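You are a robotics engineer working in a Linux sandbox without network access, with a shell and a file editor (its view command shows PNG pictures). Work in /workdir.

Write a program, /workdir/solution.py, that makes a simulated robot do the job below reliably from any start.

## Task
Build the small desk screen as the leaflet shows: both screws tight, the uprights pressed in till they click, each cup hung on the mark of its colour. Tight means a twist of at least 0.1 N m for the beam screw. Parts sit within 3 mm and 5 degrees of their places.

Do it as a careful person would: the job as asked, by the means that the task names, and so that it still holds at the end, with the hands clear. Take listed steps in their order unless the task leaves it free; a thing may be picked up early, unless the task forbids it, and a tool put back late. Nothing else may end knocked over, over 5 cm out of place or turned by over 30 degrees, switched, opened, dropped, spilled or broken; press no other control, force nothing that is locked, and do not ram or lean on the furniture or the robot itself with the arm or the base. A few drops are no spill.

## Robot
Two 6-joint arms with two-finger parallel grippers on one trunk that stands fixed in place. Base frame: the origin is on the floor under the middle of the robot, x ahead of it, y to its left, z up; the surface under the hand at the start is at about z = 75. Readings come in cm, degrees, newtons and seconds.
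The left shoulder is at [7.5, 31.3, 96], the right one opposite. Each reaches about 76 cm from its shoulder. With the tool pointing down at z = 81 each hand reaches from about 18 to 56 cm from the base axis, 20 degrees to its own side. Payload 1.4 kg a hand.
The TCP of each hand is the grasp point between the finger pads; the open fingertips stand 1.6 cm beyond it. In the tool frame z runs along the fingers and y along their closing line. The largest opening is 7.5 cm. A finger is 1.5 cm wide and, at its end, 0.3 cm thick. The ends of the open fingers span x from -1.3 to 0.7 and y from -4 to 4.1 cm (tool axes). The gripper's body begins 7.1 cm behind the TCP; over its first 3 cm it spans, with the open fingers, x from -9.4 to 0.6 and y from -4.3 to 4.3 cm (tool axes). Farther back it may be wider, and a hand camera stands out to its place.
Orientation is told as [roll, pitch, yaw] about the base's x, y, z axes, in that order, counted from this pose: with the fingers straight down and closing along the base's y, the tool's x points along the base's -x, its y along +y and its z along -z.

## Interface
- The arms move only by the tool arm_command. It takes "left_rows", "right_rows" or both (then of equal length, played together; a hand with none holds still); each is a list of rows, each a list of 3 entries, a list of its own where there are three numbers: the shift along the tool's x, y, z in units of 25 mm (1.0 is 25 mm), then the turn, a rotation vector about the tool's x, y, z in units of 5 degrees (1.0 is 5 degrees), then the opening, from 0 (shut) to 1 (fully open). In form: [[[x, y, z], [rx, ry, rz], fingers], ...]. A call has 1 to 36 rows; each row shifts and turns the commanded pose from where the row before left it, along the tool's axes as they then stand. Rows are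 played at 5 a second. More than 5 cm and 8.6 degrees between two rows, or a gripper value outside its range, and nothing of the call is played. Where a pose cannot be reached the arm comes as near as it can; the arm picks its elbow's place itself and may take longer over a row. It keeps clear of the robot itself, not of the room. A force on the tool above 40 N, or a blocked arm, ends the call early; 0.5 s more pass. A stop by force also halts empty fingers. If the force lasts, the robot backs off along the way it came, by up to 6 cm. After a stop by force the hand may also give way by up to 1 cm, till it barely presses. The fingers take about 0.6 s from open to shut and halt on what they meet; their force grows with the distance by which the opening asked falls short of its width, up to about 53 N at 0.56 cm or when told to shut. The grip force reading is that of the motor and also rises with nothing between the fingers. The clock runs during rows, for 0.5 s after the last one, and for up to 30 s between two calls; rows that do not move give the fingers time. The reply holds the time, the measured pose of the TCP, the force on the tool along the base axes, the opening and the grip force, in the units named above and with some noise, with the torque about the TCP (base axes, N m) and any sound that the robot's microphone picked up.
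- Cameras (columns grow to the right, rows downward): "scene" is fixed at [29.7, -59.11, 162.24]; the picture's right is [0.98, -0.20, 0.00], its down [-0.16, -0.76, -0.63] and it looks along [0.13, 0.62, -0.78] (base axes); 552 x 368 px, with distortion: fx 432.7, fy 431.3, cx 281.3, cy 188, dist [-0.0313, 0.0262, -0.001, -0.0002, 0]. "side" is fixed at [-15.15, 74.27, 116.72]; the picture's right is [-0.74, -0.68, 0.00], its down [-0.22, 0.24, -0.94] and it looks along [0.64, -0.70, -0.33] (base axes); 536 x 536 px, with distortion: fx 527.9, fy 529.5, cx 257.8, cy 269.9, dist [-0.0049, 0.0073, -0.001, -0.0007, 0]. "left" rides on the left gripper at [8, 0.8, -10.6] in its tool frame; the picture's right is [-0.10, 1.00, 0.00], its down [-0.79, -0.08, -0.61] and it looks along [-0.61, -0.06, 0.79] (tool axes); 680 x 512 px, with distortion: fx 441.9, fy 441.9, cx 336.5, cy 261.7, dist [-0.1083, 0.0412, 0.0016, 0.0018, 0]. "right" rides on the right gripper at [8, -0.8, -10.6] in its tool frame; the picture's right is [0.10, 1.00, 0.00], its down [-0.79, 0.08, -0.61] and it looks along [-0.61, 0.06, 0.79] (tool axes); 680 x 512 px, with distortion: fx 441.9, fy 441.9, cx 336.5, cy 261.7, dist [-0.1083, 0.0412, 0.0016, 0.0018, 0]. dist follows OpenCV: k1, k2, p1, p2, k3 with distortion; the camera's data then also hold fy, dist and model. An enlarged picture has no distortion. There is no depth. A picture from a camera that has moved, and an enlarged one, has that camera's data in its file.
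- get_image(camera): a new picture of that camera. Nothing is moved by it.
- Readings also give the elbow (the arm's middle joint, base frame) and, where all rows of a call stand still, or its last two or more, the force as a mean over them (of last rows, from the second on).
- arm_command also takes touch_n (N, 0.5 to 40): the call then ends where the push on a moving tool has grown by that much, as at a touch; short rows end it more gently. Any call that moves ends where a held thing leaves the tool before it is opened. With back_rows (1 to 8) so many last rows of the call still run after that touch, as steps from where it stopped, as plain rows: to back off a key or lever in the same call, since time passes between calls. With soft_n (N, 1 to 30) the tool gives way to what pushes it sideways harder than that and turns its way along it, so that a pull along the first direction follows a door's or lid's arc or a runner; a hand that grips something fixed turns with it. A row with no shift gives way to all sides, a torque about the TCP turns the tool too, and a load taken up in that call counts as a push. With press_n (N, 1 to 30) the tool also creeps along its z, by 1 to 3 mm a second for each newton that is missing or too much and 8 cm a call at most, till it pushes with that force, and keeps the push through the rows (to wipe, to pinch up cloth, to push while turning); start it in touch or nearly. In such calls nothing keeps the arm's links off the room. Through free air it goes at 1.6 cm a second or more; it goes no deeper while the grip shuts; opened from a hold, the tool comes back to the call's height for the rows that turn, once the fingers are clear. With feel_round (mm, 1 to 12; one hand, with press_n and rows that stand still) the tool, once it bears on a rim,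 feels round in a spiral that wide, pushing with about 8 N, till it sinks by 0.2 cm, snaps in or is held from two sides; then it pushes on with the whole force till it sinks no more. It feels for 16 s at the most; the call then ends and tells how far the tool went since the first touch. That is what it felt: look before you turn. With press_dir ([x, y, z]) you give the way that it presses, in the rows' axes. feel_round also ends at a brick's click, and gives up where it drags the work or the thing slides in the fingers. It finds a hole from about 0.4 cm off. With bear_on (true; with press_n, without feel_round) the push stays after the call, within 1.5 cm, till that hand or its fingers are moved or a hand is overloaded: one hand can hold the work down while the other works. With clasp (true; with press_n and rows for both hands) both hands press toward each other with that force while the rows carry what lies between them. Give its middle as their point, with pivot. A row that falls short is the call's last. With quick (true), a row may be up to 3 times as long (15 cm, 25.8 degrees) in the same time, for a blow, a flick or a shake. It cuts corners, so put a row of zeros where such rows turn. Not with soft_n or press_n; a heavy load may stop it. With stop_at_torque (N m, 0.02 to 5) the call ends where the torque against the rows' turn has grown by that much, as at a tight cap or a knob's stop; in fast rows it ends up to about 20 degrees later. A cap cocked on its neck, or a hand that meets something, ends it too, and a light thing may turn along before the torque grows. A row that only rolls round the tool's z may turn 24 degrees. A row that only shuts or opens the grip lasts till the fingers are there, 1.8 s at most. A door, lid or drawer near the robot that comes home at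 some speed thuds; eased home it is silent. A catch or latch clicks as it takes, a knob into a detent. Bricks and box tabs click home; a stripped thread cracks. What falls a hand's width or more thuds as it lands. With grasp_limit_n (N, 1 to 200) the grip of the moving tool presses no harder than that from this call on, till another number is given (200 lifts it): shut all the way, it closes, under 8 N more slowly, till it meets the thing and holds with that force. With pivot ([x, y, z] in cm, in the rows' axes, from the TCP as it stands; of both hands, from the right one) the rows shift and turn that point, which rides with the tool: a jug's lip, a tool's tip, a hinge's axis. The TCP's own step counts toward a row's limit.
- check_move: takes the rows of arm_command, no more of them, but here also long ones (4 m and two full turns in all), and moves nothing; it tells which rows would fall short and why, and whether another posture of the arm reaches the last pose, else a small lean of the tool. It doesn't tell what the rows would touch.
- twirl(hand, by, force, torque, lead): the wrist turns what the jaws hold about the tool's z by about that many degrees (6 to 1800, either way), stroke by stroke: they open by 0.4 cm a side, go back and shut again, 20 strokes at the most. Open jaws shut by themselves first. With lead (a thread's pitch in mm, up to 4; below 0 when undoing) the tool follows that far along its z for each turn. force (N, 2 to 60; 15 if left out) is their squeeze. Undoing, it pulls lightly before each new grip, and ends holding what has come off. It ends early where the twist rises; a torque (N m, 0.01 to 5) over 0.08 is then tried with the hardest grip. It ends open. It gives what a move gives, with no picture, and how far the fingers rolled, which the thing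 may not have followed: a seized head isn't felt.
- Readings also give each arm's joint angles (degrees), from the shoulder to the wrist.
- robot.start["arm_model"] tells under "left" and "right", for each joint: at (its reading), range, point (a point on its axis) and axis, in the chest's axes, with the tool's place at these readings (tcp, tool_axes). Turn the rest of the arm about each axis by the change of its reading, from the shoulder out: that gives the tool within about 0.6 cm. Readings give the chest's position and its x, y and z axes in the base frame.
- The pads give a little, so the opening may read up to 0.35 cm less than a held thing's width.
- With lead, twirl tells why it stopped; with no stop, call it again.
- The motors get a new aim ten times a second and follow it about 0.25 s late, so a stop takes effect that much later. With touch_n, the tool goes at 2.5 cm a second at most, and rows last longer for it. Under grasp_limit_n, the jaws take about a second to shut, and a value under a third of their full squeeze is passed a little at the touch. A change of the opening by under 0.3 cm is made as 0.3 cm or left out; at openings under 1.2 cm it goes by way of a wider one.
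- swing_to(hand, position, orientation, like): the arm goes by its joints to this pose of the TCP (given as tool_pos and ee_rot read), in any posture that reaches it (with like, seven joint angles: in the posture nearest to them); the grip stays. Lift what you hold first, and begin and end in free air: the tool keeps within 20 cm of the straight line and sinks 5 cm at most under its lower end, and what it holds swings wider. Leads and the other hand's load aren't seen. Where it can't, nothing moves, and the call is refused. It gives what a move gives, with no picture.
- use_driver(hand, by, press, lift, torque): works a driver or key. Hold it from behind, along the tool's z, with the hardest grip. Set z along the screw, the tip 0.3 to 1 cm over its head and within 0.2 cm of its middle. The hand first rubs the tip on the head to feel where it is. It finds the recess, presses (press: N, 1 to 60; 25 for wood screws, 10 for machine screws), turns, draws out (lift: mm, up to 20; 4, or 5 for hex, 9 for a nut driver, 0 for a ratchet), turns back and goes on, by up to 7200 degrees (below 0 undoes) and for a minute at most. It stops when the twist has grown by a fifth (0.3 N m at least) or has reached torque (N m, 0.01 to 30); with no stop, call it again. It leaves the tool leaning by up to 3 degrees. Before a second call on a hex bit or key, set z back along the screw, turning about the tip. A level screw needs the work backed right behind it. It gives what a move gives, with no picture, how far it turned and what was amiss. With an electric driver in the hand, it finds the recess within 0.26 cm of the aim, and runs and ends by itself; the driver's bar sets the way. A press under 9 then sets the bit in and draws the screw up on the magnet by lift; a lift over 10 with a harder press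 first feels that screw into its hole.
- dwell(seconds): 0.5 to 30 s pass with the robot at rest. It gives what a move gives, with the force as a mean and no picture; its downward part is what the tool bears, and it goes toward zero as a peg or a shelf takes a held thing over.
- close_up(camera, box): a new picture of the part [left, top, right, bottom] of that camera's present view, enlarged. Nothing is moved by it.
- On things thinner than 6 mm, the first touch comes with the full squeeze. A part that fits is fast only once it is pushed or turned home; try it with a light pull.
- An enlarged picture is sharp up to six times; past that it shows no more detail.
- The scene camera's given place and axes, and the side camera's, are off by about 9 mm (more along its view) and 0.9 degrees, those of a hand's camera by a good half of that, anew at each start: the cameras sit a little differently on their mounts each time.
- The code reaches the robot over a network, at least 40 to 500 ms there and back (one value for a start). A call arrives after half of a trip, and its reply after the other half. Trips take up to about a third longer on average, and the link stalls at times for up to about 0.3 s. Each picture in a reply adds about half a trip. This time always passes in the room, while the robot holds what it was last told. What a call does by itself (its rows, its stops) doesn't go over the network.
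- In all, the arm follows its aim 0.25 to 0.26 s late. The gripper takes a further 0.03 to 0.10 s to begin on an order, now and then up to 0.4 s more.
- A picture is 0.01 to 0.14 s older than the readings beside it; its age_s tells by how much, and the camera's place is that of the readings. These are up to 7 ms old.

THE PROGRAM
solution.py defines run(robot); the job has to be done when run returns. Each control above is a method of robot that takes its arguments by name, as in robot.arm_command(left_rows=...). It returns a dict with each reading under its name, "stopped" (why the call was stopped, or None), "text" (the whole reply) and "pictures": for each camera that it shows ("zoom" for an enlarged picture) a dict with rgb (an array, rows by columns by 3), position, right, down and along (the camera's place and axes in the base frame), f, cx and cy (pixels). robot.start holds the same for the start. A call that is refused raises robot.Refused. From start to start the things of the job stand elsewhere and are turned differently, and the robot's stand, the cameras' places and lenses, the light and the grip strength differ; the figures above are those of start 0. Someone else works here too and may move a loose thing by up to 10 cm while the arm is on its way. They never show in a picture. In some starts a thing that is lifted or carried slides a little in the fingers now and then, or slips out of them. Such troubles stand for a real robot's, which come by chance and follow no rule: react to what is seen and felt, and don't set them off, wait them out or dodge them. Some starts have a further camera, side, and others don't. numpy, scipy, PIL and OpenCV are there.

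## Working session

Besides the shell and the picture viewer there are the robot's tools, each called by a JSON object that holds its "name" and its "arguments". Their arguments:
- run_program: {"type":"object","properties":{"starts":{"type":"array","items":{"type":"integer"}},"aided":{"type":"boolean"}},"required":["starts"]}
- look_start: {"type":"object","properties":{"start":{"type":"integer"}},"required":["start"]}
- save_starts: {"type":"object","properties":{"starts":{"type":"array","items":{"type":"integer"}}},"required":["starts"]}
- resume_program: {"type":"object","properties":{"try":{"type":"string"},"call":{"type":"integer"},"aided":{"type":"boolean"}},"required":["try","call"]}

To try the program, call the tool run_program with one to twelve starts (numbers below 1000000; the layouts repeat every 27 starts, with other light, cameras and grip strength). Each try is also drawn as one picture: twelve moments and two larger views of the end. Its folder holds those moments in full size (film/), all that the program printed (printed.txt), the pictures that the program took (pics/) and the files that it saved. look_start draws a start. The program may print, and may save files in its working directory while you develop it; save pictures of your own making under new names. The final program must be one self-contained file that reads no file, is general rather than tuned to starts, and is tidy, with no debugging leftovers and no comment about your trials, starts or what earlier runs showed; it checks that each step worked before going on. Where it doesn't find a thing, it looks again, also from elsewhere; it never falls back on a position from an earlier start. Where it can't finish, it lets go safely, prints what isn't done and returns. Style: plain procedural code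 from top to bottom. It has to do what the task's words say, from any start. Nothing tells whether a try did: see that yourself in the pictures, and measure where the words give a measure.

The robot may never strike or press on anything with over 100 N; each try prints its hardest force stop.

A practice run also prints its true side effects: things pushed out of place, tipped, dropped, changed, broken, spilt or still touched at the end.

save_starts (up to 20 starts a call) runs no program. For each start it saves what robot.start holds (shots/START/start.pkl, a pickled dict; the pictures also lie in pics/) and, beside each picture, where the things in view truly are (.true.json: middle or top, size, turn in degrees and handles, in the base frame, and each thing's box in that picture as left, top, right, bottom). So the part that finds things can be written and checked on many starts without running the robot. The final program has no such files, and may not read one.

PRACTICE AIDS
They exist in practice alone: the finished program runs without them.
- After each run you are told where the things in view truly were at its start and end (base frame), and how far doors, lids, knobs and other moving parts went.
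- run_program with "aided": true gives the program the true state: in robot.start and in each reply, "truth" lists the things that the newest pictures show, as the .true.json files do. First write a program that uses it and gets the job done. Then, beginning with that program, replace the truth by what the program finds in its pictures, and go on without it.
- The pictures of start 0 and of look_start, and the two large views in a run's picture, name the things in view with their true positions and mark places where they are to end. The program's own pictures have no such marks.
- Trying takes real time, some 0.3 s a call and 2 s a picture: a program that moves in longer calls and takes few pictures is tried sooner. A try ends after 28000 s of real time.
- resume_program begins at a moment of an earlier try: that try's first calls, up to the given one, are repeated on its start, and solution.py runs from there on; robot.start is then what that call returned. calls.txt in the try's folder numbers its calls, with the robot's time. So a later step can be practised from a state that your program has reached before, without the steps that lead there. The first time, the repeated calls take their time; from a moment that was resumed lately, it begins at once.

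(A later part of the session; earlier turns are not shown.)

```bash
cd /workdir/dev; cat mate.py screw.py build.py
```

```text
from haul import *
# ---------------------------------------------------------------- putting a part in its seat
# For each kind: how far above its seat it first meets what takes it, the places on it where it
# does so, and the miss allowed along and about its axes before it is lowered.

SCREW_START = 0.52
MATING = {"spacer": (4.0, [(0, 0, 0)], [0.05, 0.05, 0.12, 1.2, 1.2, 90]),
          "beam": (1.0, [(-STUD, 0, 0), (STUD, 0, 0)], [0.05, 0.05, 0.12, 1, 0.4, 0.25]),
          "screw": (2.0, [(0, 0, -2)], [0.04, 0.04, 0.1, 2, 2, 90]),
          "upright": (1.8, [(0, 0, -1.8)], [0.04, 0.04, 0.12, 0.8, 0.8, 1]),
          "slat": (0, [(-16.5, 0, 0), (16.5, 0, 0)], [0.07, 0.08, 0.2, 1.5, 0.5, 0.3]),
          "rail": (1.1, [(-POST, 0, 0), (POST, 0, 0)], [0.06, 0.06, 0.12, 1.5, 0.4, 0.25]),
          "cup": (1.65, [(0, 0, 0)], [0.15, 0.06, 0.15, 1, 1.5, 1])}


def tips_of(name):
    """The places on a part at which it first meets what takes it."""
    return np.array(MATING[kind_of(name)][1]) + ((0, CUPS[name][1] - 0.25, CUPS[name][2] - 2) if name in CUPS else 0)


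def seat_of(name):
    """Where a part belongs in the room, going by the parts that take it."""
    kind = kind_of(name)
    if kind in ("slat", "rail"):
        left, right = (apply(where(upright), (0, 0, 14.2)) for upright in UPRIGHTS)
        along = unit(right - left)
        across = unit(np.cross(Z, along))
        return pose(np.c_[along, across, np.cross(along, across)], (left + right) / 2) @ inverse(SEATS["rail"]) @ SEATS[name]
    support = {"screw": "beam", "upright": "beam", "cup": "rail"}.get(kind)
    return where(support) @ inverse(SEATS[support]) @ SEATS[name] if support else where("foot") @ SEATS[name]


def entry_of(name):
    """How high above its seat a part first meets what takes it."""
    return SEATS["rail"][2, 3] + 1.1 - SEATS[name][2, 3] if name in SLATS else MATING[kind_of(name)][0]


def built():
    return ["foot"] + [name for name in SEATS if CARRIER.get(name) == "foot"]


def seat_miss(name):
    """How the part stands to its seat, in the seat's axes."""
    return gap(seat_of(name), where(name))


def post_watcher(robot, hand, name):
    """Bring the other hand's camera to where it sees the part meet its seat."""
    seat, entry = seat_of(name), entry_of(name)
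    tips = apply(shift(z=entry + 0.3) @ seat, tips_of(name))
    points = [tip + offset for tip in tips for offset in 1.3 * np.array([X, -X, Y, -Y, 0 * Z])]
    others = reading_for(hand, np.array([tool_for(name, shift(z=up) @ seat) for up in (entry, entry + 3, 0)]))[0]
    span = np.linalg.norm(tips[0] - tips[-1])
    set_grip(robot, OTHER[hand], 0.5)
    goal = viewpoint(OTHER[hand], points, (15 + span / 2, 30 + span), 20, others, camera_pose(hand)[:3, 2], [name], 2.5)
    return goal is not None and travel(robot, OTHER[hand], goal)


def watch(robot, hand, name, eyes):
    """Look closely at a part and at its seat."""
    tips = apply(where(name), tips_of(name))
    loosen(name, [0.01, 0.01, 0.01, 0.1, 0.1, 0.1])
    for eye in eyes:
        shares = look(robot, eye, built() + [name], [(tip, 3.5 if name in SPACERS else 2.5) for tip in tips])
        trace("  watch", eye, name, shares[name], seat_miss(name), "sd", np.sqrt(np.diag(relative_rates(name, "foot") @ COVER @ relative_rates(name, "foot").T)))  #dbg


def tip_of(name):
    return shift(*np.mean(tips_of(name), 0))


def shoulder_line(hand, name):
    """How far the part's tip moves for one degree of the shoulder."""
    return joint_rates(arm_frames(hand), shift(*(where(name) @ tip_of(name))[:3, 3]))[:3] @ SHOULDER


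def line_up(robot, hand, name, eyes, aside):
    """Hold a part just above its seat, where a turn of the shoulder alone will bring it in."""
    room, tip = MATING[kind_of(name)][2], tip_of(name)
    for attempt in range(5):
        line = shoulder_line(hand, name)
        goal = shift(*(aside + entry_of(name) * Z + 0.25 * line / line[2])) @ seat_of(name) @ tip
        if ARM[hand]["dropped"] or attempt and np.linalg.norm(gap(where(name) @ tip, goal) / room) < 1.6:
            return True
        settle(robot, hand, goal, PLACE[name] @ tip, room, 14)
        watch(robot, hand, name, eyes)
    return False


def dip(robot, hand, name, height):
    """Lower the part by the shoulder alone, till it is this high above its seat or clearly bears on something."""
    for extra in (0.2, 0.6, 1.0, 1.5, 2.0):
        left = seat_miss(name)[2] - height
        if left < 0.05:
            break
        rest, angle = rest_aim(hand, ARM[hand]["read"]), left / -shoulder_line(hand, name)[2]
        play(robot, hand, [rest + SHOULDER * (FRICTION + extra + angle / 2)] * 2 + [rest + SHOULDER * angle / 2])
        trace("   dip", extra, seat_miss(name))  #dbg


def fetch(robot, name):
    """Take a part in a way that suits its seat, by way of another place if need be; gives the hand that holds it."""
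    seat, rise = seat_of(name) @ shift(z=SCREW_START * (name in SCREWS)), entry_of(name) + 2
    grasp = best_grasp(name, seat @ likenesses(name), rise)
    if not grasp["workable"]:
        move_part(robot, name, choose_stopover(name, lying_ways(name), seat, rise))
    elif take(robot, name, grasp, max(4, rise - seat_miss(name)[2]) if CARRIER[name] == "foot" else 4):
        relabel(name, inverse(grasp["goal"]) @ seat)
        return grasp["hand"]
    return None


def present(robot, hand, name):
    """Hold a part a little above its seat; tells which cameras see it there."""
    staging = shift(0, -2, entry_of(name) + 0.7) if name in CUPS else shift(z=entry_of(name) + 2)
    if not carry(robot, hand, name, seat_of(name) @ staging):
        return []
    eyes = [hand] + [OTHER[hand]] * post_watcher(robot, hand, name)
    watch(robot, hand, name, eyes)
    glide(robot, hand, tool_for(name, shift(z=entry_of(name) + 0.5) @ seat_of(name)), 0.4)
    return eyes


def enter(robot, hand, name, eyes):
    """Bring the tip of a part into its seat, trying a little to one side or another where it bears on the rim."""
    depth = 1.6 if name in SLATS else 0.4
    for attempt in range(6):
        if not still_held(robot, hand, name):
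            return False
        aside = RANDOM.normal(size=3) * [1, 1, 0] * 0.06 * (attempt > 1)
        lined = line_up(robot, hand, name, eyes, aside)
        dip(robot, hand, name, entry_of(name) - depth)
        watch(robot, hand, name, eyes)
        trace("ENTER", name, attempt, lined, seat_miss(name))  #dbg
        if seat_miss(name)[2] < entry_of(name) - depth + 0.2:
            return True
    return False


def lower(robot, hand, name, height, force):
    """Lower a part that has entered its seat till it is this high above it."""
    for _ in range(4 + int(entry_of(name) / 1.2)):
        now = seat_miss(name)[2]
        if now < height + 0.1:
            break
        glide(robot, hand, tool_for(name, shift(z=max(now - 1.5, height - 0.1)) @ seat_of(name)), 0.3, -force * Z)
        trace("LOWER", seat_miss(name))  #dbg
from mate import *
# ---------------------------------------------------------------- turning a screw with the fingers
# The tool leans so that its fingertips are right under the wrist, which can then roll it round the screw by itself.

TIGHT = 0.115
LONG_STROKE, SHORT_STROKE = (60, 0, -60), (24, 8, -8, -24)
HEAD_GRASP = grasp_pose((0, 0, 0), 0, 11) @ shift(-0.25, 0, -1.65)


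def wrist_stroke(hand, read, rolls):
    """Readings that follow on from read, with the wrist at each of the rolls and the fingertips in their place."""
    pivot, reads = inverse(HEAD_GRASP), []
    goal = (arm_frames(hand, read)[6] @ pivot)[:3, 3]
    for roll in rolls:
        read = np.r_[read[:5], roll]
        for _ in range(4):
            frames = arm_frames(hand, read)
            point = (frames[6] @ pivot)[:3, 3]
            read[3:5] += np.linalg.solve(joint_rates(frames, shift(*point))[:2, 3:5], (goal - point)[:2])
        reads.append(read)
    return np.array(reads)


def stroke_start(hand, name, height, roll):
    """The tool's pose at which a stroke begins, with the fingertips this high above the beam."""
    head = seat_of(name)[:3, 3] + (height + 0.22) * Z
    out = head - BASE[hand]
    middle = reading_for(hand, flat_pose(*head[:2], np.degrees(np.arctan2(out[1], out[0])), head[2]) @ HEAD_GRASP)[0]
    return arm_frames(hand, wrist_stroke(hand, middle, [roll])[0])[6]


def roll_to(robot, hand, roll, push=0 * Z):
    read = ARM[hand]["read"]
    return track(robot, hand, wrist_stroke(hand, read, np.linspace(read[5], roll, 3 + int(abs(roll - read[5]) / 8))[1:]), push)


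def head_height(robot, hand, name):
    """Look how far a screw still stands out of the beam."""
    loosen(name, [0, 0, 0.05, 0, 0, 0])
    look(robot, hand, built(), small_spot(name))
    return seat_miss(name)[2]


def turn_head(robot, hand, name, rolls):
    """Pinch the head and turn it from the first of the rolls to the last; gives the twist that is felt at each."""
    roll_to(robot, hand, rolls[0])
    take_aim(robot, hand)
    goal = stroke_start(hand, name, max(head_height(robot, hand, name) - 0.3, 0), rolls[0])
    tip = inverse(goal) @ shift(*(goal @ inverse(HEAD_GRASP))[:3, 3])
    settle(robot, hand, goal @ tip, tip, [0.1, 0.12, 0.07, 3, 3, 10])
    set_grip(robot, hand, 0)
    twists = []
    for roll in rolls[1:]:
        if 0.75 < ARM[hand]["width"] < 1.2 and not ARM[hand]["lost"]:
            reply = roll_to(robot, hand, roll, -3.5 * Z)
            lever = (where(hand) - seat_of(name))[:3, 3] / 100
            twists.append(reply[hand + "_ft_torque"][2] + np.cross(lever, reply[hand + "_ft_force"])[2])
    PLACE[name] = PLACE[name] @ shift(z=-np.clip((rolls[0] - ARM[hand]["read"][5]) / 3600, 0, max(seat_miss(name)[2], 0)))
    trace("STROKE", "h", seat_miss(name)[2], screws_truth(), "w", ARM[hand]["width"], np.array(twists), "head", apply(inverse(where(hand)), seat_of(name)[:3, 3]))  #dbg
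    relax(robot, hand)
    set_grip(robot, hand, 2.6)
    take_aim(robot, hand)
    return twists


def tighten(robot, hand, name):
    """Turn a screw down till its head is on the beam and, in two strokes, resists with more than the twist asked for."""
    ARM[hand]["grip"] = 2.6
    if not travel(robot, hand, reading_for(hand, stroke_start(hand, name, 2.5, LONG_STROKE[0]))[0]):
        return False
    glide(robot, hand, stroke_start(hand, name, head_height(robot, hand, name), LONG_STROKE[0]), 0.4)
    running, excess, firm = [], [], 0
    for _ in range(30):
        near = max(excess, default=0) > TIGHT / 2 and seat_miss(name)[2] < 0.2
        twists = turn_head(robot, hand, name, SHORT_STROKE if near else LONG_STROKE)
        running += twists * (len(running) < 12)
        excess = [twist - np.median(running) for twist in twists]
        firm += near and len(excess) == 3 and np.mean(excess) > TIGHT
        if firm == 2:
            break
    glide(robot, hand, shift(z=3) @ where(hand), 0.6)
    return firm > 0
from screw import *
# ---------------------------------------------------------------- building the screen


def clicked(reply):
    return any(sound in line for line in reply["text"].split("\n") if line.startswith("heard") for sound in ("snap", "click"))


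def push(robot, hand, force, point):
    """Push down with a point of the tool for a moment, and ease off again."""
    read = ARM[hand]["read"]
    rest, lead = rest_aim(hand, read), force_lead(hand, read, -force * Z, point)
    reply = play(robot, hand, [rest + part * lead for part in (0.3, 0.6, 0.85, 1, 1, 1, 1, 0.6, 0.3, 0)])
    trace("PUSH", force, reply[hand + "_ft_force"], ARM[hand]["read"] - read, clicked(reply))  #dbg
    return reply


def press_home(robot, hand, name):
    """Push the upright in the hand down its own axis, harder and harder, till it clicks."""
    return any(clicked(push(robot, hand, force, PLACE[name][:3, 3])) for force in range(14, 43, 4))


def centre_cup(robot, hand, name, eyes):
    """Shift a cup that is hooked over the rail to the middle of its mark, and let it down there."""
    tip = shift(0, CUPS[name][1] - HOOK / 2, CUPS[name][2])
    for _ in range(4):
        settle(robot, hand, shift(z=0.25) @ seat_of(name) @ tip, PLACE[name] @ tip, [0.05, 0.15, 0.12, 2, 0.8, 2])
        dip(robot, hand, name, 0.05)
        watch(robot, hand, name, eyes)
        if abs(gap(seat_of(name) @ tip, where(name) @ tip)[0]) < 0.1:
            break


def is_seated(robot, name):
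    """Look whether a part that was left in its seat sits right there."""
    tips = apply(where(name), tips_of(name))
    points = [tip + offset for tip in tips for offset in 2.5 * np.array([X, -X, Y, -Y, Z])]
    span = np.linalg.norm(tips[0] - tips[-1])
    goal = viewpoint("left", points, (18 + span / 2, 32 + span), 35, skip=[name], margin=2.5)
    if goal is not None:
        travel(robot, "left", goal)
    watch(robot, "left", name, ["left"])
    misses = apply(inverse(seat_of(name)) @ where(name), tips_of(name)) - tips_of(name)
    trace("CHECK", name, seat_miss(name), misses)  #dbg
    return (abs(misses) < [0.2 if name in CUPS else 0.3, 0.3, 0.3]).all() and abs(seat_miss(name)[3:5]).max() < 4


def put(robot, name):
    """Take a part and leave it in its seat; tells whether it is in."""
    hand = fetch(robot, name)
    eyes = hand and present(robot, hand, name)
    if not eyes or not enter(robot, hand, name, eyes):
        return False
    checkpoint("entered_" + name)  #dbg
    height = SCREW_START * (name in SCREWS)
    lower(robot, hand, name, height + {"screw": 0.1, "upright": 0.1, "cup": 0.5}.get(kind_of(name), 0), 3)
    watch(robot, hand, name, eyes)
    if name in CUPS:
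        centre_cup(robot, hand, name, eyes)
    if name in UPRIGHTS and not press_home(robot, hand, name):
        return False
    go_home(robot, OTHER[hand])
    let_go(robot, hand, name, "foot")
    loosen(name, [0.15, 0.15, 0.4, 2, 2, 2])
    seat = inverse(where("foot")) @ seat_of(name) @ shift(z=height)
    relabel(name, spin(Z, -gap(seat, PLACE[name])[5] * (name in SPACERS + SCREWS)))
    suppose(name, "foot", seat, [0.03, 0.03, 0.1, 0.5, 0.5, 1] if name in SCREWS else [0.3, 0.15, 0.3, 1.5, 1, 1])
    if name in SCREWS:
        checkpoint("in_" + name)  #dbg
        return tighten(robot, hand, name)
    if hand != "left":
        go_home(robot, hand)
    return is_seated(robot, name) or name in UPRIGHTS


def build(robot):
    """Do the job step by step; gives the steps that are left undone."""
    steps = list(SEATS)
    if not survey(robot):
        return ["finding the parts"] + steps
    checkpoint("survey")  #dbg
    clear_the_way(robot)
    if not haul_foot(robot):
        return ["moving the foot within reach"] + steps
    checkpoint("haul")  #dbg
    return assemble(robot, steps)


def assemble(robot, steps):
    for number, name in enumerate(steps):
        trace("=====", name)  #dbg
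        for _ in range(5):
            if name not in PLACE:
                return steps[number:]
            done = tighten(robot, "left", name) if name in SCREWS and CARRIER[name] == "foot" else put(robot, name)
            trace("PUT", name, done, [r for r in against_truth() if r[0] == name])  #dbg
            if done:
                break
            for hand in HANDS:
                if held_by(hand):
                    glide(robot, hand, shift(z=entry_of(name) + 2 - min(seat_miss(name)[2], entry_of(name))) @ where(hand), 0.4)
                    put_aside(robot, hand)
        else:
            return steps[number:]
        checkpoint("done_" + name)  #dbg
    return []


def job(robot):
    begin_belief(robot.start)
    begin_driving(robot)
    undone = build(robot)
    for hand in HANDS:
        go_home(robot, hand)
    print("Not done: " + ", ".join(undone) if undone else "The desk screen is built.")
```

```bash
cd /workdir/dev; cat devrun.py trace0.py tv; ls /workdir/runs/035_start1 | head -30; for s in 1 2 3 4 5 6; do echo "--- $s"; grep -E "CHECKPOINT|PUT|FINAL|Traceback" /workdir/runs/035_start$s/trace.txt | cut -c1-110; done
```

```text
from build import *
import pickle,time as _time,os,copy,traceback
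DEV={'n':0,'t':0,'truth':{},'views':[],'pic':None,'draw':True,'log':[]}
KIND={'screen foot':('foot',2.4),'round spacer':('spacer',1.5),'short beam':('beam',1.2),'felt slat':('slat',2.2),'top rail':('rail',0.7),'grooved upright':('upright',6.75),'beam screw':('screw',-0.8),'fittings block':('block',1.1),'pen cup':('pen',4.4),'clip cup':('clip',2.7),'note cup':('note',3.4)}
class Proxy:
    def __init__(s,r): s.r=r; s.start=r.start; s.Refused=r.Refused
    def __getattr__(s,n):
        def f(**k):
            DEV['n']+=1
            r=getattr(s.r,n)(**k); DEV['t']=r.get('time',DEV['t'])
            if r.get('truth'): DEV['truth']=r['truth']
            if r.get('pictures'): DEV['pic']=(DEV['n'],{kk:v for kk,v in list(r['pictures'].values())[0].items() if kk!='rgb'})
            extra=[l for l in r['text'].split('\n') if not l.startswith(('stops so far','time','left_','right_','chest','left joints','right joints','truth'))]
            if extra and n not in('get_image','close_up'): trace('REPLY',DEV['n'],n,' | '.join(extra)[:600])
            DEV['reply']=r
            DEV['log'].append((DEV['n'],n,{a:b for a,b in k.items() if 'rows' not in a},{a:b for a,b in r.items() if a not in('pictures','text','truth')},{h:ARM[h].get('aim') for h in ARM}))
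            return r
        return f
def keep_view(hand): DEV['views'].append((hand,{h:(ARM[h]['read'].copy(),ARM[h]['width']) for h in HANDS},DEV['pic']))
def overlay(hand,view):
    im=view['smooth']; im=(255*(np.clip(im/np.percentile(im,99.5),0,1))**0.7).astype(np.uint8)[...,::-1].copy()
    Ci=inverse(camera_pose(hand))
    for name in PLACE:
        T=Ci@where(name); e=visible_edges(view,SHAPES[name],T,[],spacing=7)
        if len(e['local'])==0: continue
        e=visible_edges(view,SHAPES[name],T,solids_in_view(hand,name),spacing=7)
        if len(e['local'])==0: continue
        at,n,_,_=edge_pixels(view,e,T); off,there,_=find_edges(view,at,n,2)
        for p,ok in zip(at,there&(abs(off)<1.3)): cv2.circle(im,(int(p[0]*8),int(p[1]*8)),7,(0,255,0) if ok else (0,0,255),-1,cv2.LINE_AA,3)
    return im
def show(hand,views):
    trace('  SHOW',DEV['n']-len(views)+1,hand,len(views),'t',DEV['t'])
    if DEV['draw']:
        for i,v in enumerate(views): cv2.imwrite(f"ov_{DEV['n']-len(views)+1+i:04d}_{hand}.jpg",overlay(hand,v))
def against_truth(things=None):
    things=things or DEV['truth']; things=things.get('things',things) if isinstance(things,dict) else things
    out=[]
    for name in PLACE:
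        T=where(name); best=None
        for t in things:
            if t['name'] in KIND and KIND[t['name']][0] in name.split():
                d=apply(T,(0,0,KIND[t['name']][1]))-t['centre']
                if best is None or np.linalg.norm(d)<np.linalg.norm(best[0]): best=(d,wrap(yaw_of(T)-t['yaw'],SHAPES[name]['period'] or 1e-3),t['tilt'])
        if best: out.append((name,)+best)
    return out
STATE=['ARM','PLACE','CARRIER','FIXTURES','NOTES']
def checkpoint(tag):
    trace('CHECKPOINT',tag,'call',DEV['n'],'t',DEV['t'],'cpu',_time.process_time())
    pickle.dump(({k:globals()[k] for k in STATE if k in globals()},COVER,DEV['n']),open(f'cp_{tag}.pkl','wb'))
def restore(path):
    st,cov,DEV['n']=pickle.load(open(path,'rb')); COVER[:]=cov
    for k,v in st.items():
        if k in STATE: globals()[k].clear(); globals()[k].update(v)
    for h in ARM: ARM[h].setdefault('lost',False); ARM[h].setdefault('dropped',False); ARM[h].setdefault('held',0)
def harness(robot,body):
    TRACE.append(open('trace.txt','w')); robot=Proxy(robot); cv2.setNumThreads(1)
    try: body(robot)
    except Exception: trace(traceback.format_exc()); print(traceback.format_exc()[-700:])
    finally:
        pickle.dump((DEV['views'],DEV['log']),open('log.pkl','wb')); trace('END calls',DEV['n'],'t',DEV['t'],'cpu',_time.process_time())
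def truth_list():
    t=DEV['truth']; return t.get('things',t) if isinstance(t,dict) else t
def final_truth(robot):
    things={}
    for cam in ('scene','left','right'):
        robot.get_image(camera=cam)
        for t in truth_list(): things[(t['name'],tuple(t['centre']))]=t
    foot=[t for t in things.values() if t['name']=='screen foot']
    if foot:
        F=flat_pose(*foot[0]['centre'][:2],foot[0]['yaw'])
        trace('FINAL',[(t['name'].split()[0],apply(inverse(F),t['centre']),t['tilt']) for t in things.values() if t['name'] in KIND and t['centre'][2]>77.25 and t is not foot[0]])
def screws_truth():
    return [(x['centre'][2],x['yaw']) for x in truth_list() if x['name']=='beam screw' and x['centre'][2]>79]
import numpy as _np
TRACE=[]
def _fmt(x):
    if isinstance(x,(float,_np.floating)): return f'{x:.2f}'
    if isinstance(x,_np.ndarray): return '['+' '.join(f'{v:.2f}' for v in x.ravel())+']'
    if isinstance(x,(list,tuple)): return '('+' '.join(_fmt(v) for v in x)+')'
    return str(x)
def trace(*a):
    s=' '.join(_fmt(x) for x in a)
    if TRACE: TRACE[0].write(s+'\n'); TRACE[0].flush()
def show(*a): pass
def checkpoint(*a): pass
#!/bin/bash
# compact trace view: tv NNN[_startS] [extra grep -v]
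grep -hv "follow\|SHOW\|pulse${2:+\\|$2}" /workdir/runs/$1*/trace.txt | sed 's/ sd .*//' | awk '/settle/{n++; last=$0; next} {if(n){print last, n; n=0} print}' | cut -c1-${W:-170}
calls.txt
cp_done_beam.pkl
cp_done_screw 1.pkl
cp_done_screw 2.pkl
cp_done_spacer 1.pkl
cp_done_spacer 2.pkl
cp_done_upright 1.pkl
cp_done_upright 2.pkl
cp_entered_beam.pkl
cp_entered_brown slat.pkl
cp_entered_screw 1.pkl
cp_entered_screw 2.pkl
cp_entered_spacer 1.pkl
cp_entered_spacer 2.pkl
cp_entered_upright 1.pkl
cp_entered_upright 2.pkl
cp_haul.pkl
cp_in_screw 1.pkl
cp_in_screw 2.pkl
cp_parked_beam.pkl
cp_parked_pen.pkl
cp_parked_rail.pkl
cp_survey.pkl
film
film.png
log.pkl
ov_0011_left.jpg
ov_0015_right.jpg
ov_0018_left.jpg
ov_0021_right.jpg
--- 1
CHECKPOINT survey call 33 t 72.50 cpu 19.50
CHECKPOINT parked_beam call 67 t 148.40 cpu 25.87
CHECKPOINT parked_rail call 89 t 194.30 cpu 30.85
CHECKPOINT parked_pen call 111 t 241.90 cpu 35.00
CHECKPOINT haul call 216 t 402.00 cpu 47.56
CHECKPOINT entered_spacer 1 call 288 t 502.80 cpu 58.93
PUT spacer 1 True ((spacer 1 [0.66 0.50 -0.01] -0.00 0))
CHECKPOINT done_spacer 1 call 302 t 530.40 cpu 61.11
CHECKPOINT entered_spacer 2 call 385 t 636.80 cpu 76.47
PUT spacer 2 True ((spacer 2 [0.65 0.49 0.03] 0.00 0))
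CHECKPOINT done_spacer 2 call 401 t 673.40 cpu 79.90
CHECKPOINT entered_beam call 484 t 777.50 cpu 91.67
PUT beam True ((beam [0.71 0.60 -0.01] 0.94 0))
CHECKPOINT done_beam call 502 t 810.80 cpu 94.74
CHECKPOINT entered_screw 1 call 559 t 885.90 cpu 103.81
CHECKPOINT in_screw 1 call 569 t 904.90 cpu 105.40
PUT screw 1 True ((screw 1 [0.78 0.58 -0.00] 0.00 0))
CHECKPOINT done_screw 1 call 796 t 1271.10 cpu 121.09
CHECKPOINT entered_screw 2 call 853 t 1339.30 cpu 129.25
CHECKPOINT in_screw 2 call 863 t 1358.70 cpu 130.67
PUT screw 2 True ((screw 2 [0.86 0.37 0.02] -0.00 0))
CHECKPOINT done_screw 2 call 1140 t 1778.60 cpu 150.31
CHECKPOINT entered_upright 1 call 1212 t 1859.10 cpu 163.67
PUT upright 1 True ((upright 1 [0.64 0.66 0.17] -0.37 0))
CHECKPOINT done_upright 1 call 1230 t 1904.60 cpu 169.35
PUT upright 2 False ((upright 2 [0.43 0.54 0.06] 0.78 0))
PUT upright 2 False ((upright 2 [0.43 0.54 0.06] 0.78 0))
PUT upright 2 False ((upright 2 [0.43 0.54 0.06] 0.78 0))
CHECKPOINT entered_upright 2 call 1312 t 2032.20 cpu 203.39
PUT upright 2 True ((upright 2 [0.83 0.61 -0.11] 0.42 0))
CHECKPOINT done_upright 2 call 1330 t 2068.70 cpu 206.45
PUT brown slat False ((brown slat [0.83 0.87 0.01] 0.50 0))
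PUT brown slat False ((brown slat [0.85 0.80 0.02] -0.09 0))
PUT brown slat False ((brown slat [0.82 0.77 -0.00] 0.39 0))
PUT brown slat False ((brown slat [0.84 0.66 0.00] 0.56 0))
CHECKPOINT entered_brown slat call 1492 t 2320.10 cpu 233.42
PUT brown slat False ((brown slat [-3.03 5.66 10.29] 2.34 78))
FINAL ((round [9.98 -0.06 2.30] 0) (round [-9.96 -0.08 2.30] 0) (short [-0.06 -0.08 5.00] 0) (felt [-15.83 -20
--- 2
CHECKPOINT survey call 32 t 79.80 cpu 20.17
CHECKPOINT parked_beam call 58 t 147.90 cpu 27.92
CHECKPOINT parked_rail call 88 t 213.10 cpu 33.56
CHECKPOINT parked_pen call 116 t 273.00 cpu 38.67
CHECKPOINT haul call 215 t 443.20 cpu 51.33
CHECKPOINT entered_spacer 1 call 436 t 716.30 cpu 78.62
PUT spacer 1 True ((spacer 1 [-0.20 0.35 -0.01] 0.00 0))
CHECKPOINT done_spacer 1 call 450 t 743.80 cpu 81.08
CHECKPOINT entered_spacer 2 call 507 t 830.40 cpu 90.22
PUT spacer 2 True ((spacer 2 [-0.14 0.41 -0.03] -0.00 0))
CHECKPOINT done_spacer 2 call 523 t 867.90 cpu 93.08
CHECKPOINT entered_beam call 586 t 964.70 cpu 105.40
PUT beam True ((beam [-0.15 0.33 -0.02] -0.02 0))
CHECKPOINT done_beam call 604 t 1001.00 cpu 108.06
CHECKPOINT entered_screw 1 call 646 t 1066.00 cpu 113.41
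CHECKPOINT in_screw 1 call 652 t 1077.10 cpu 114.18
PUT screw 1 True ((screw 1 [-0.24 0.23 0.02] -0.00 0))
CHECKPOINT done_screw 1 call 898 t 1508.10 cpu 133.19
CHECKPOINT entered_screw 2 call 938 t 1566.10 cpu 140.23
CHECKPOINT in_screw 2 call 948 t 1587.50 cpu 141.66
PUT screw 2 True ((screw 2 [-0.20 0.20 -0.04] -0.00 0))
CHECKPOINT done_screw 2 call 1311 t 2190.50 cpu 169.75
CHECKPOINT entered_upright 1 call 1337 t 2231.40 cpu 174.14
PUT upright 1 True ((upright 1 [-0.19 0.19 -0.10] 0.65 0))
CHECKPOINT done_upright 1 call 1353 t 2269.60 cpu 176.41
CHECKPOINT entered_upright 2 call 1404 t 2352.80 cpu 186.60
PUT upright 2 True ((upright 2 [-0.21 0.39 0.07] -0.11 0))
CHECKPOINT done_upright 2 call 1423 t 2396.30 cpu 189.51
PUT brown slat False ((brown slat [-0.06 0.20 0.00] 0.37 0))
PUT brown slat False ((brown slat [-0.08 0.15 0.02] 0.07 0))
PUT brown slat False ((brown slat [-0.27 0.25 -0.00] 0.30 0))
PUT brown slat False ((brown slat [-0.18 0.16 -0.00] -0.49 0))
PUT brown slat False ((brown slat [-0.20 0.19 0.00] -0.27 0))
FINAL ((round [-9.97 0.04 2.30] 0) (round [9.90 -0.11 2.30] 0) (short [-0.00 0.00 5.00] 0) (felt [-20.75 -22.7
--- 3
CHECKPOINT survey call 31 t 74.10 cpu 16.83
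CHECKPOINT parked_beam call 55 t 132.60 cpu 23.11
CHECKPOINT parked_rail call 82 t 189.00 cpu 28.80
CHECKPOINT parked_pen call 107 t 239.70 cpu 32.93
CHECKPOINT haul call 209 t 392.90 cpu 45.44
CHECKPOINT entered_spacer 1 call 249 t 455.20 cpu 52.57
PUT spacer 1 True ((spacer 1 [0.66 0.47 -0.04] -0.00 0))
CHECKPOINT done_spacer 1 call 263 t 477.60 cpu 54.97
Traceback (most recent call last):
--- 4
CHECKPOINT survey call 29 t 78.90 cpu 16.66
CHECKPOINT parked_beam call 53 t 146.90 cpu 22.92
CHECKPOINT parked_rail call 74 t 197.80 cpu 27.89
CHECKPOINT parked_pen call 95 t 252.00 cpu 35.56
CHECKPOINT haul call 196 t 442.00 cpu 50.41
CHECKPOINT entered_spacer 1 call 248 t 535.50 cpu 57.85
PUT spacer 1 True ((spacer 1 [-0.55 -0.66 0.01] -0.00 0))
CHECKPOINT done_spacer 1 call 264 t 571.80 cpu 60.22
CHECKPOINT entered_spacer 2 call 339 t 684.10 cpu 73.24
PUT spacer 2 True ((spacer 2 [-0.65 -0.62 -0.10] 0.00 0))
CHECKPOINT done_spacer 2 call 356 t 723.30 cpu 75.70
CHECKPOINT entered_beam call 405 t 809.10 cpu 84.75
PUT beam True ((beam [-0.60 -0.62 -0.00] -0.18 0))
CHECKPOINT done_beam call 423 t 848.00 cpu 87.67
CHECKPOINT entered_screw 1 call 467 t 923.30 cpu 95.25
CHECKPOINT in_screw 1 call 477 t 946.90 cpu 96.75
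PUT screw 1 True ((screw 1 [-0.70 -1.13 0.03] 0.00 0))
CHECKPOINT done_screw 1 call 690 t 1338.30 cpu 111.54
PUT screw 2 False ((screw 2 [-0.64 -0.67 0.14] -0.00 4))
PUT screw 2 False ((screw 2 [-0.56 -0.84 0.37] -0.00 82))
PUT screw 2 False ((screw 2 [-0.56 -0.84 0.37] -0.00 82))
PUT screw 2 False ((screw 2 [-0.56 -0.84 0.37] -0.00 82))
PUT screw 2 False ((screw 2 [-0.56 -0.84 0.37] -0.00 82))
FINAL ((round [-10.00 0.08 2.30] 0) (round [9.99 0.06 2.30] 0) (short [-0.08 0.07 5.00] 0) (felt [-12.43 -22.9
--- 5
CHECKPOINT survey call 29 t 61.80 cpu 15.90
CHECKPOINT parked_beam call 56 t 126.70 cpu 22.94
CHECKPOINT parked_rail call 86 t 193.30 cpu 32.78
CHECKPOINT parked_pen call 111 t 251.70 cpu 38.66
CHECKPOINT haul call 214 t 407.50 cpu 52.57
CHECKPOINT entered_spacer 1 call 259 t 474.80 cpu 59.91
PUT spacer 1 True ((spacer 1 [0.17 0.34 -0.02] 0.00 0))
CHECKPOINT done_spacer 1 call 275 t 506.90 cpu 63.79
CHECKPOINT entered_spacer 2 call 340 t 590.60 cpu 75.41
PUT spacer 2 True ((spacer 2 [0.18 0.21 -0.09] 0.00 0))
CHECKPOINT done_spacer 2 call 356 t 622.50 cpu 79.64
CHECKPOINT entered_beam call 466 t 737.00 cpu 99.80
PUT beam True ((beam [0.35 0.21 -0.01] 0.13 0))
CHECKPOINT done_beam call 484 t 769.20 cpu 102.84
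CHECKPOINT entered_screw 1 call 547 t 840.80 cpu 114.98
CHECKPOINT in_screw 1 call 557 t 859.80 cpu 116.74
PUT screw 1 True ((screw 1 [0.41 0.27 0.03] 0.00 0))
CHECKPOINT done_screw 1 call 785 t 1197.10 cpu 131.82
CHECKPOINT entered_screw 2 call 836 t 1253.50 cpu 138.34
CHECKPOINT in_screw 2 call 846 t 1269.30 cpu 139.81
PUT screw 2 True ((screw 2 [0.49 0.24 0.02] 0.00 0))
CHECKPOINT done_screw 2 call 1065 t 1596.20 cpu 157.40
CHECKPOINT entered_upright 1 call 1126 t 1665.40 cpu 173.57
PUT upright 1 True ((upright 1 [0.39 0.36 0.03] 0.29 0))
CHECKPOINT done_upright 1 call 1143 t 1702.30 cpu 177.50
CHECKPOINT entered_upright 2 call 1200 t 1779.30 cpu 190.04
PUT upright 2 True ((upright 2 [0.45 0.39 0.13] 0.68 0))
CHECKPOINT done_upright 2 call 1219 t 1814.20 cpu 192.82
PUT brown slat False ((brown slat [0.74 0.68 -0.34] 1.17 81))
CHECKPOINT entered_brown slat call 1944 t 2513.70 cpu 274.42
PUT brown slat True ((brown slat [0.63 0.10 -0.14] -0.41 0))
CHECKPOINT done_brown slat call 1968 t 2562.00 cpu 278.00
CHECKPOINT entered_beige slat call 2071 t 2697.10 cpu 293.19
PUT beige slat False ((beige slat [-0.30 -0.67 5.04] -1.26 0))
PUT beige slat False ((beige slat [0.03 0.55 -0.50] -0.21 98))
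PUT beige slat False ((beige slat [0.03 0.55 -0.50] -0.21 98))
PUT beige slat False ((beige slat [0.03 0.55 -0.50] -0.21 98))
PUT beige slat False ((beige slat [0.03 0.55 -0.50] -0.21 98))
FINAL ((round [10.00 -0.02 2.30] 0) (round [-9.98 -0.12 2.30] 0) (short [-0.06 -0.08 5.00] 0) (felt [-0.12 -0.
--- 6
CHECKPOINT survey call 25 t 58.90 cpu 15.27
CHECKPOINT parked_beam call 51 t 126.50 cpu 19.53
CHECKPOINT parked_rail call 71 t 174.20 cpu 24.22
CHECKPOINT parked_pen call 95 t 228.60 cpu 29.83
CHECKPOINT haul call 173 t 363.90 cpu 40.18
CHECKPOINT entered_spacer 1 call 228 t 451.70 cpu 48.41
PUT spacer 1 True ((spacer 1 [0.38 0.77 0.04] 0.00 0))
CHECKPOINT done_spacer 1 call 241 t 477.10 cpu 50.84
CHECKPOINT entered_spacer 2 call 299 t 564.50 cpu 60.06
PUT spacer 2 True ((spacer 2 [0.32 0.55 -0.02] -0.00 0))
CHECKPOINT done_spacer 2 call 315 t 600.00 cpu 62.74
CHECKPOINT entered_beam call 384 t 698.10 cpu 75.19
PUT beam True ((beam [0.28 0.59 -0.02] 0.39 0))
CHECKPOINT done_beam call 402 t 734.00 cpu 78.05
CHECKPOINT entered_screw 1 call 445 t 799.00 cpu 82.80
CHECKPOINT in_screw 1 call 451 t 810.30 cpu 83.62
PUT screw 1 False ((screw 1 [0.43 0.59 0.03] -0.00 0))
PUT screw 1 False ((screw 1 [0.37 0.47 -0.01] -0.00 0))
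PUT screw 1 False ((screw 1 [0.38 0.47 0.03] -0.00 0))
PUT screw 1 False ((screw 1 [0.37 0.45 -0.02] 0.00 0))
PUT screw 1 False ((screw 1 [0.35 0.45 0.02] -0.00 0))
FINAL ((round [-10.00 -0.08 2.30] 0) (round [9.99 -0.06 2.30] 0) (short [-0.08 -0.07 5.00] 0) (felt [-16.13 -1
```

```bash
cd /workdir/dev; W=150 ./tv 035_start1 "track\|travel\|  dip\|LOWER\|SLIPPED\|viewpoint\|REPLY" | sed -n '/===== upright 2/,$p' | head -120
```

```text
===== upright 2
  grasp left upright 2 merit 8.80 8.00 8.00 at [0.00 0.00 7.00] lean 20.00 2.05
  grasp right upright 2 merit -898.91 -725.15 -71.62 at [0.00 0.00 7.00] lean 60.00 2.05
PUT upright 2 False ((upright 2 [0.43 0.54 0.06] 0.78 0))
  grasp left upright 2 merit 8.80 8.00 8.00 at [0.00 0.00 7.00] lean 20.00 2.05
  grasp right upright 2 merit -898.91 -725.15 -71.62 at [0.00 0.00 7.00] lean 60.00 2.05
PUT upright 2 False ((upright 2 [0.43 0.54 0.06] 0.78 0))
  grasp left upright 2 merit 8.80 8.00 8.00 at [0.00 0.00 7.00] lean 20.00 2.05
  grasp right upright 2 merit -898.91 -725.15 -71.62 at [0.00 0.00 7.00] lean 60.00 2.05
PUT upright 2 False ((upright 2 [0.43 0.54 0.06] 0.78 0))
  grasp left upright 2 merit 8.80 8.00 8.00 at [0.00 0.00 7.00] lean 20.00 2.05
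  grasp right upright 2 merit -898.91 -725.15 -71.62 at [0.00 0.00 7.00] lean 60.00 2.05
  is there upright 2 0.85
  is there upright 2 0.84
   settle left [0.00 -0.07 0.07 -0.20 -0.32 -0.01] 2
  gripped upright 2 2.03 2.05 [0.00 0.07 -0.07 0.21 0.32 0.01]
  in hand upright 2 [0.10 0.08 -0.20 0.11 -1.08 0.37] 2.03
  watch left upright 2 0.92 [-0.72 0.01 3.63 -0.26 0.31 0.14]
  watch right upright 2 0.84 [-0.74 0.03 3.43 -0.41 0.11 0.11]
   settle left [0.01 0.04 0.02 0.42 0.27 0.29] 15
  watch left upright 2 0.93 [-0.05 0.07 2.04 -0.34 -0.17 -0.41]
  watch right upright 2 0.84 [-0.08 0.09 1.94 -0.42 -0.25 -0.32]
   settle left [0.03 0.02 -0.03 0.43 0.38 0.30] 11
  watch left upright 2 0.92 [-0.06 0.16 2.12 -0.25 -0.33 -0.36]
  watch right upright 2 0.83 [-0.10 0.19 2.06 -0.28 -0.36 -0.19]
   settle left [-0.00 -0.01 -0.01 0.41 0.12 0.26] 11
  watch left upright 2 0.95 [0.10 0.09 2.08 -0.34 -0.10 -0.47]
  watch right upright 2 0.79 [0.09 0.11 2.03 -0.39 -0.12 -0.37]
   settle left [0.00 0.01 0.03 0.47 -0.08 0.26] 3
  watch left upright 2 0.94 [0.01 0.10 2.03 -0.39 0.13 -0.39]
  watch right upright 2 0.83 [-0.01 0.12 2.00 -0.41 0.10 -0.24]
  watch left upright 2 0.94 [0.00 -0.02 1.33 -1.16 0.12 -0.34]
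  watch right upright 2 0.79 [-0.02 0.00 1.28 -1.20 0.09 -0.20]
ENTER upright 2 0 True [-0.02 0.00 1.28 -1.20 0.09 -0.20]
CHECKPOINT entered_upright 2 call 1312 t 2032.20 cpu 203.39
  watch left upright 2 0.93 [0.03 -0.00 0.20 -0.03 0.10 -0.24]
  watch right upright 2 0.82 [0.01 0.02 0.16 -0.07 0.05 -0.12]
PUSH 14 (-1.70 3.40 0.00) [0.02 0.06 -0.02 -0.01 -0.24 -0.08] False
PUSH 18 (0.00 1.10 1.40) [0.03 0.09 -0.08 0.04 -0.26 0.02] False
PUSH 22 (-0.30 2.30 2.50) [0.16 0.20 -0.17 0.13 -0.40 -0.02] False
PUSH 26 (-1.90 1.00 -1.00) [0.17 0.29 -0.02 0.17 -0.49 -0.12] True
  watch left upright 2 0.89 [-0.06 -0.06 -0.17 1.31 -0.44 0.06]
CHECK upright 2 [-0.06 -0.06 -0.17 1.31 -0.44 0.06] [-0.05 -0.02 -0.17]
PUT upright 2 True ((upright 2 [0.83 0.61 -0.11] 0.42 0))
CHECKPOINT done_upright 2 call 1330 t 2068.70 cpu 206.45
===== brown slat
  grasp left brown slat merit -33.89 2.16 -16.38 at [6.00 0.00 2.60] lean 25.00 1.20
  grasp right brown slat merit -29.09 -5.57 -13.03 at [0.00 0.00 2.56] lean 35.00 1.20
  stopover brown slat [56.60 3.37 75.00] 69.44 merit 8.00 cost 4.29 290
  grasp left brown slat merit -348.29 -14.86 -275.27 at [6.00 0.00 2.59] lean 30.00 1.20
  grasp right brown slat merit 7.20 8.00 8.00 at [-4.00 0.00 2.59] lean 30.00 1.20
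  is there brown slat 0.88
  is there brown slat 0.86
   settle right [0.09 0.02 0.11 0.31 0.07 -0.10] 3
  gripped brown slat 0.81 1.20 [0.12 0.04 -0.03 -0.40 0.21 0.16]
  in hand brown slat [0.11 -0.10 -0.02 -0.24 -1.00 -0.53] 0.81
  is there brown slat 0.97
PUT brown slat False ((brown slat [0.83 0.87 0.01] 0.50 0))
  grasp left brown slat merit -347.70 -276.33 -5.54 at [-6.00 0.00 2.59] lean 30.00 1.20
  grasp right brown slat merit -28.26 -1.47 -13.03 at [0.00 0.00 2.56] lean 35.00 1.20
  stopover brown slat [57.53 3.90 75.00] 55.45 merit 8.00 cost 1.77 230
  grasp left brown slat merit -445.27 -276.33 -312.50 at [-6.00 0.00 2.59] lean 30.00 1.20
  grasp right brown slat merit 8.20 8.00 8.00 at [-2.00 0.00 2.59] lean 30.00 1.20
  is there brown slat 0.92
  is there brown slat 0.92
   settle right [-0.06 -0.00 -0.05 0.17 -0.08 0.11] 8
  gripped brown slat 0.81 1.20 [0.05 0.02 0.02 -0.18 0.08 -0.11]
  in hand brown slat [0.11 -0.03 -0.71 -1.19 -2.43 -0.81] 0.81
  is there brown slat 0.96
PUT brown slat False ((brown slat [0.85 0.80 0.02] -0.09 0))
  grasp left brown slat merit -443.06 -355.73 -5.89 at [6.00 0.00 2.59] lean 30.00 1.20
  grasp right brown slat merit -28.54 -1.47 -13.27 at [0.00 0.00 2.56] lean 35.00 1.20
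  stopover brown slat [57.07 3.12 75.00] 66.49 merit 8.00 cost 0.96 167
  grasp left brown slat merit -511.77 -355.73 -349.43 at [6.00 0.00 2.59] lean 30.00 1.20
  grasp right brown slat merit 8.20 8.00 8.00 at [-2.00 0.00 2.59] lean 30.00 1.20
  is there brown slat 0.96
  is there brown slat 0.86
   settle right [-0.01 0.03 0.02 -0.08 -0.01 -0.04] 2
  gripped brown slat 0.78 1.20 [-0.04 -0.04 -0.03 0.11 -0.05 0.02]
  in hand brown slat [-0.02 -0.01 -0.05 1.61 -0.23 -0.27] 0.78
  is there brown slat 0.91
PUT brown slat False ((brown slat [0.82 0.77 -0.00] 0.39 0))
  grasp left brown slat merit -441.15 -354.14 -5.89 at [-6.00 0.00 2.59] lean 30.00 1.20
  grasp right brown slat merit -18.26 -2.38 -4.82 at [0.00 0.00 2.59] lean 30.00 1.20
  stopover brown slat [50.78 -4.99 75.00] 53.30 merit 8.00 cost 1.65 203
  grasp left brown slat merit -502.79 -353.18 -321.52 at [-6.00 0.00 2.60] lean 25.00 1.20
  grasp right brown slat merit 8.20 8.00 8.00 at [-2.00 0.00 2.59] lean 30.00 1.20
  is there brown slat 0.92
  is there brown slat 0.90
   settle right [0.01 -0.03 0.00 0.33 -0.02 -0.08] 4
  gripped brown slat 0.81 1.20 [0.30 0.15 0.22 -0.51 0.29 0.19]
  in hand brown slat [0.15 -0.20 0.29 -0.99 -1.66 -0.62] 0.81
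  is there brown slat 0.93
PUT brown slat False ((brown slat [0.84 0.66 0.00] 0.56 0))
  grasp left brown slat merit -386.05 -304.96 -28.80 at [-6.00 0.00 2.60] lean 20.00 1.20
  grasp right brown slat merit 9.87 8.00 8.00 at [0.00 0.00 2.60] lean 20.00 1.20
  is there brown slat 0.97
  is there brown slat 0.92
   settle right [0.09 0.05 0.10 -0.01 -0.07 0.05] 4
  gripped brown slat 0.81 1.20 [-0.14 -0.07 -0.12 0.05 0.01 -0.06]
  in hand brown slat [-0.08 0.03 -1.26 -0.35 -1.66 -0.58] 0.81
  watch right brown slat 0.86 [-0.14 0.22 16.28 0.30 0.24 0.12]
  watch left brown slat 0.73 [-0.08 0.64 17.40 6.18 -2.28 0.14]
   settle right [0.01 0.02 -0.19 0.05 -0.02 -0.11] 11
  watch right brown slat 0.87 [-0.44 -0.63 13.57 -5.13 5.71 -0.45]
  watch left brown slat 0.75 [-0.23 -0.09 15.03 -1.16 0.37 0.23]
   settle right [0.01 0.03 -0.16 0.04 -0.10 -0.04] 8
  watch right brown slat 0.89 [-0.05 0.01 14.96 -0.78 0.41 0.69]
  watch left brown slat 0.77 [-0.03 0.02 14.94 -0.54 0.47 0.67]
   settle right [0.00 -0.05 -0.01 0.54 -0.36 -0.04] 3
  watch right brown slat 0.89 [-0.06 0.05 14.82 -0.60 0.34 0.04]
  watch left brown slat 0.78 [-0.05 0.07 14.81 -0.44 0.42 0.01]
  watch right brown slat 0.81 [0.08 0.19 12.40 -0.02 -3.30 -0.42]
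  watch left brown slat 0.68 [0.13 0.19 12.38 0.12 -3.66 -0.28]
ENTER brown slat 0 True [0.13 0.19 12.38 0.12 -3.66 -0.28]
CHECKPOINT entered_brown slat call 1492 t 2320.10 cpu 233.42
  watch right brown slat 0.00 [0.85 -0.42 6.44 -1.72 -1.53 -1.44]
  watch left brown slat 0.00 [0.85 -0.42 6.44 -1.71 -1.52 -1.43]
  watch left brown slat 0.00 [0.73 -0.25 2.43 -0.69 -0.30 -0.38]
CHECK brown slat [0.73 -0.25 2.43 -0.69 -0.30 -0.38] [0.73 -0.14 2.34 0.73 -0.35 2.52]
```

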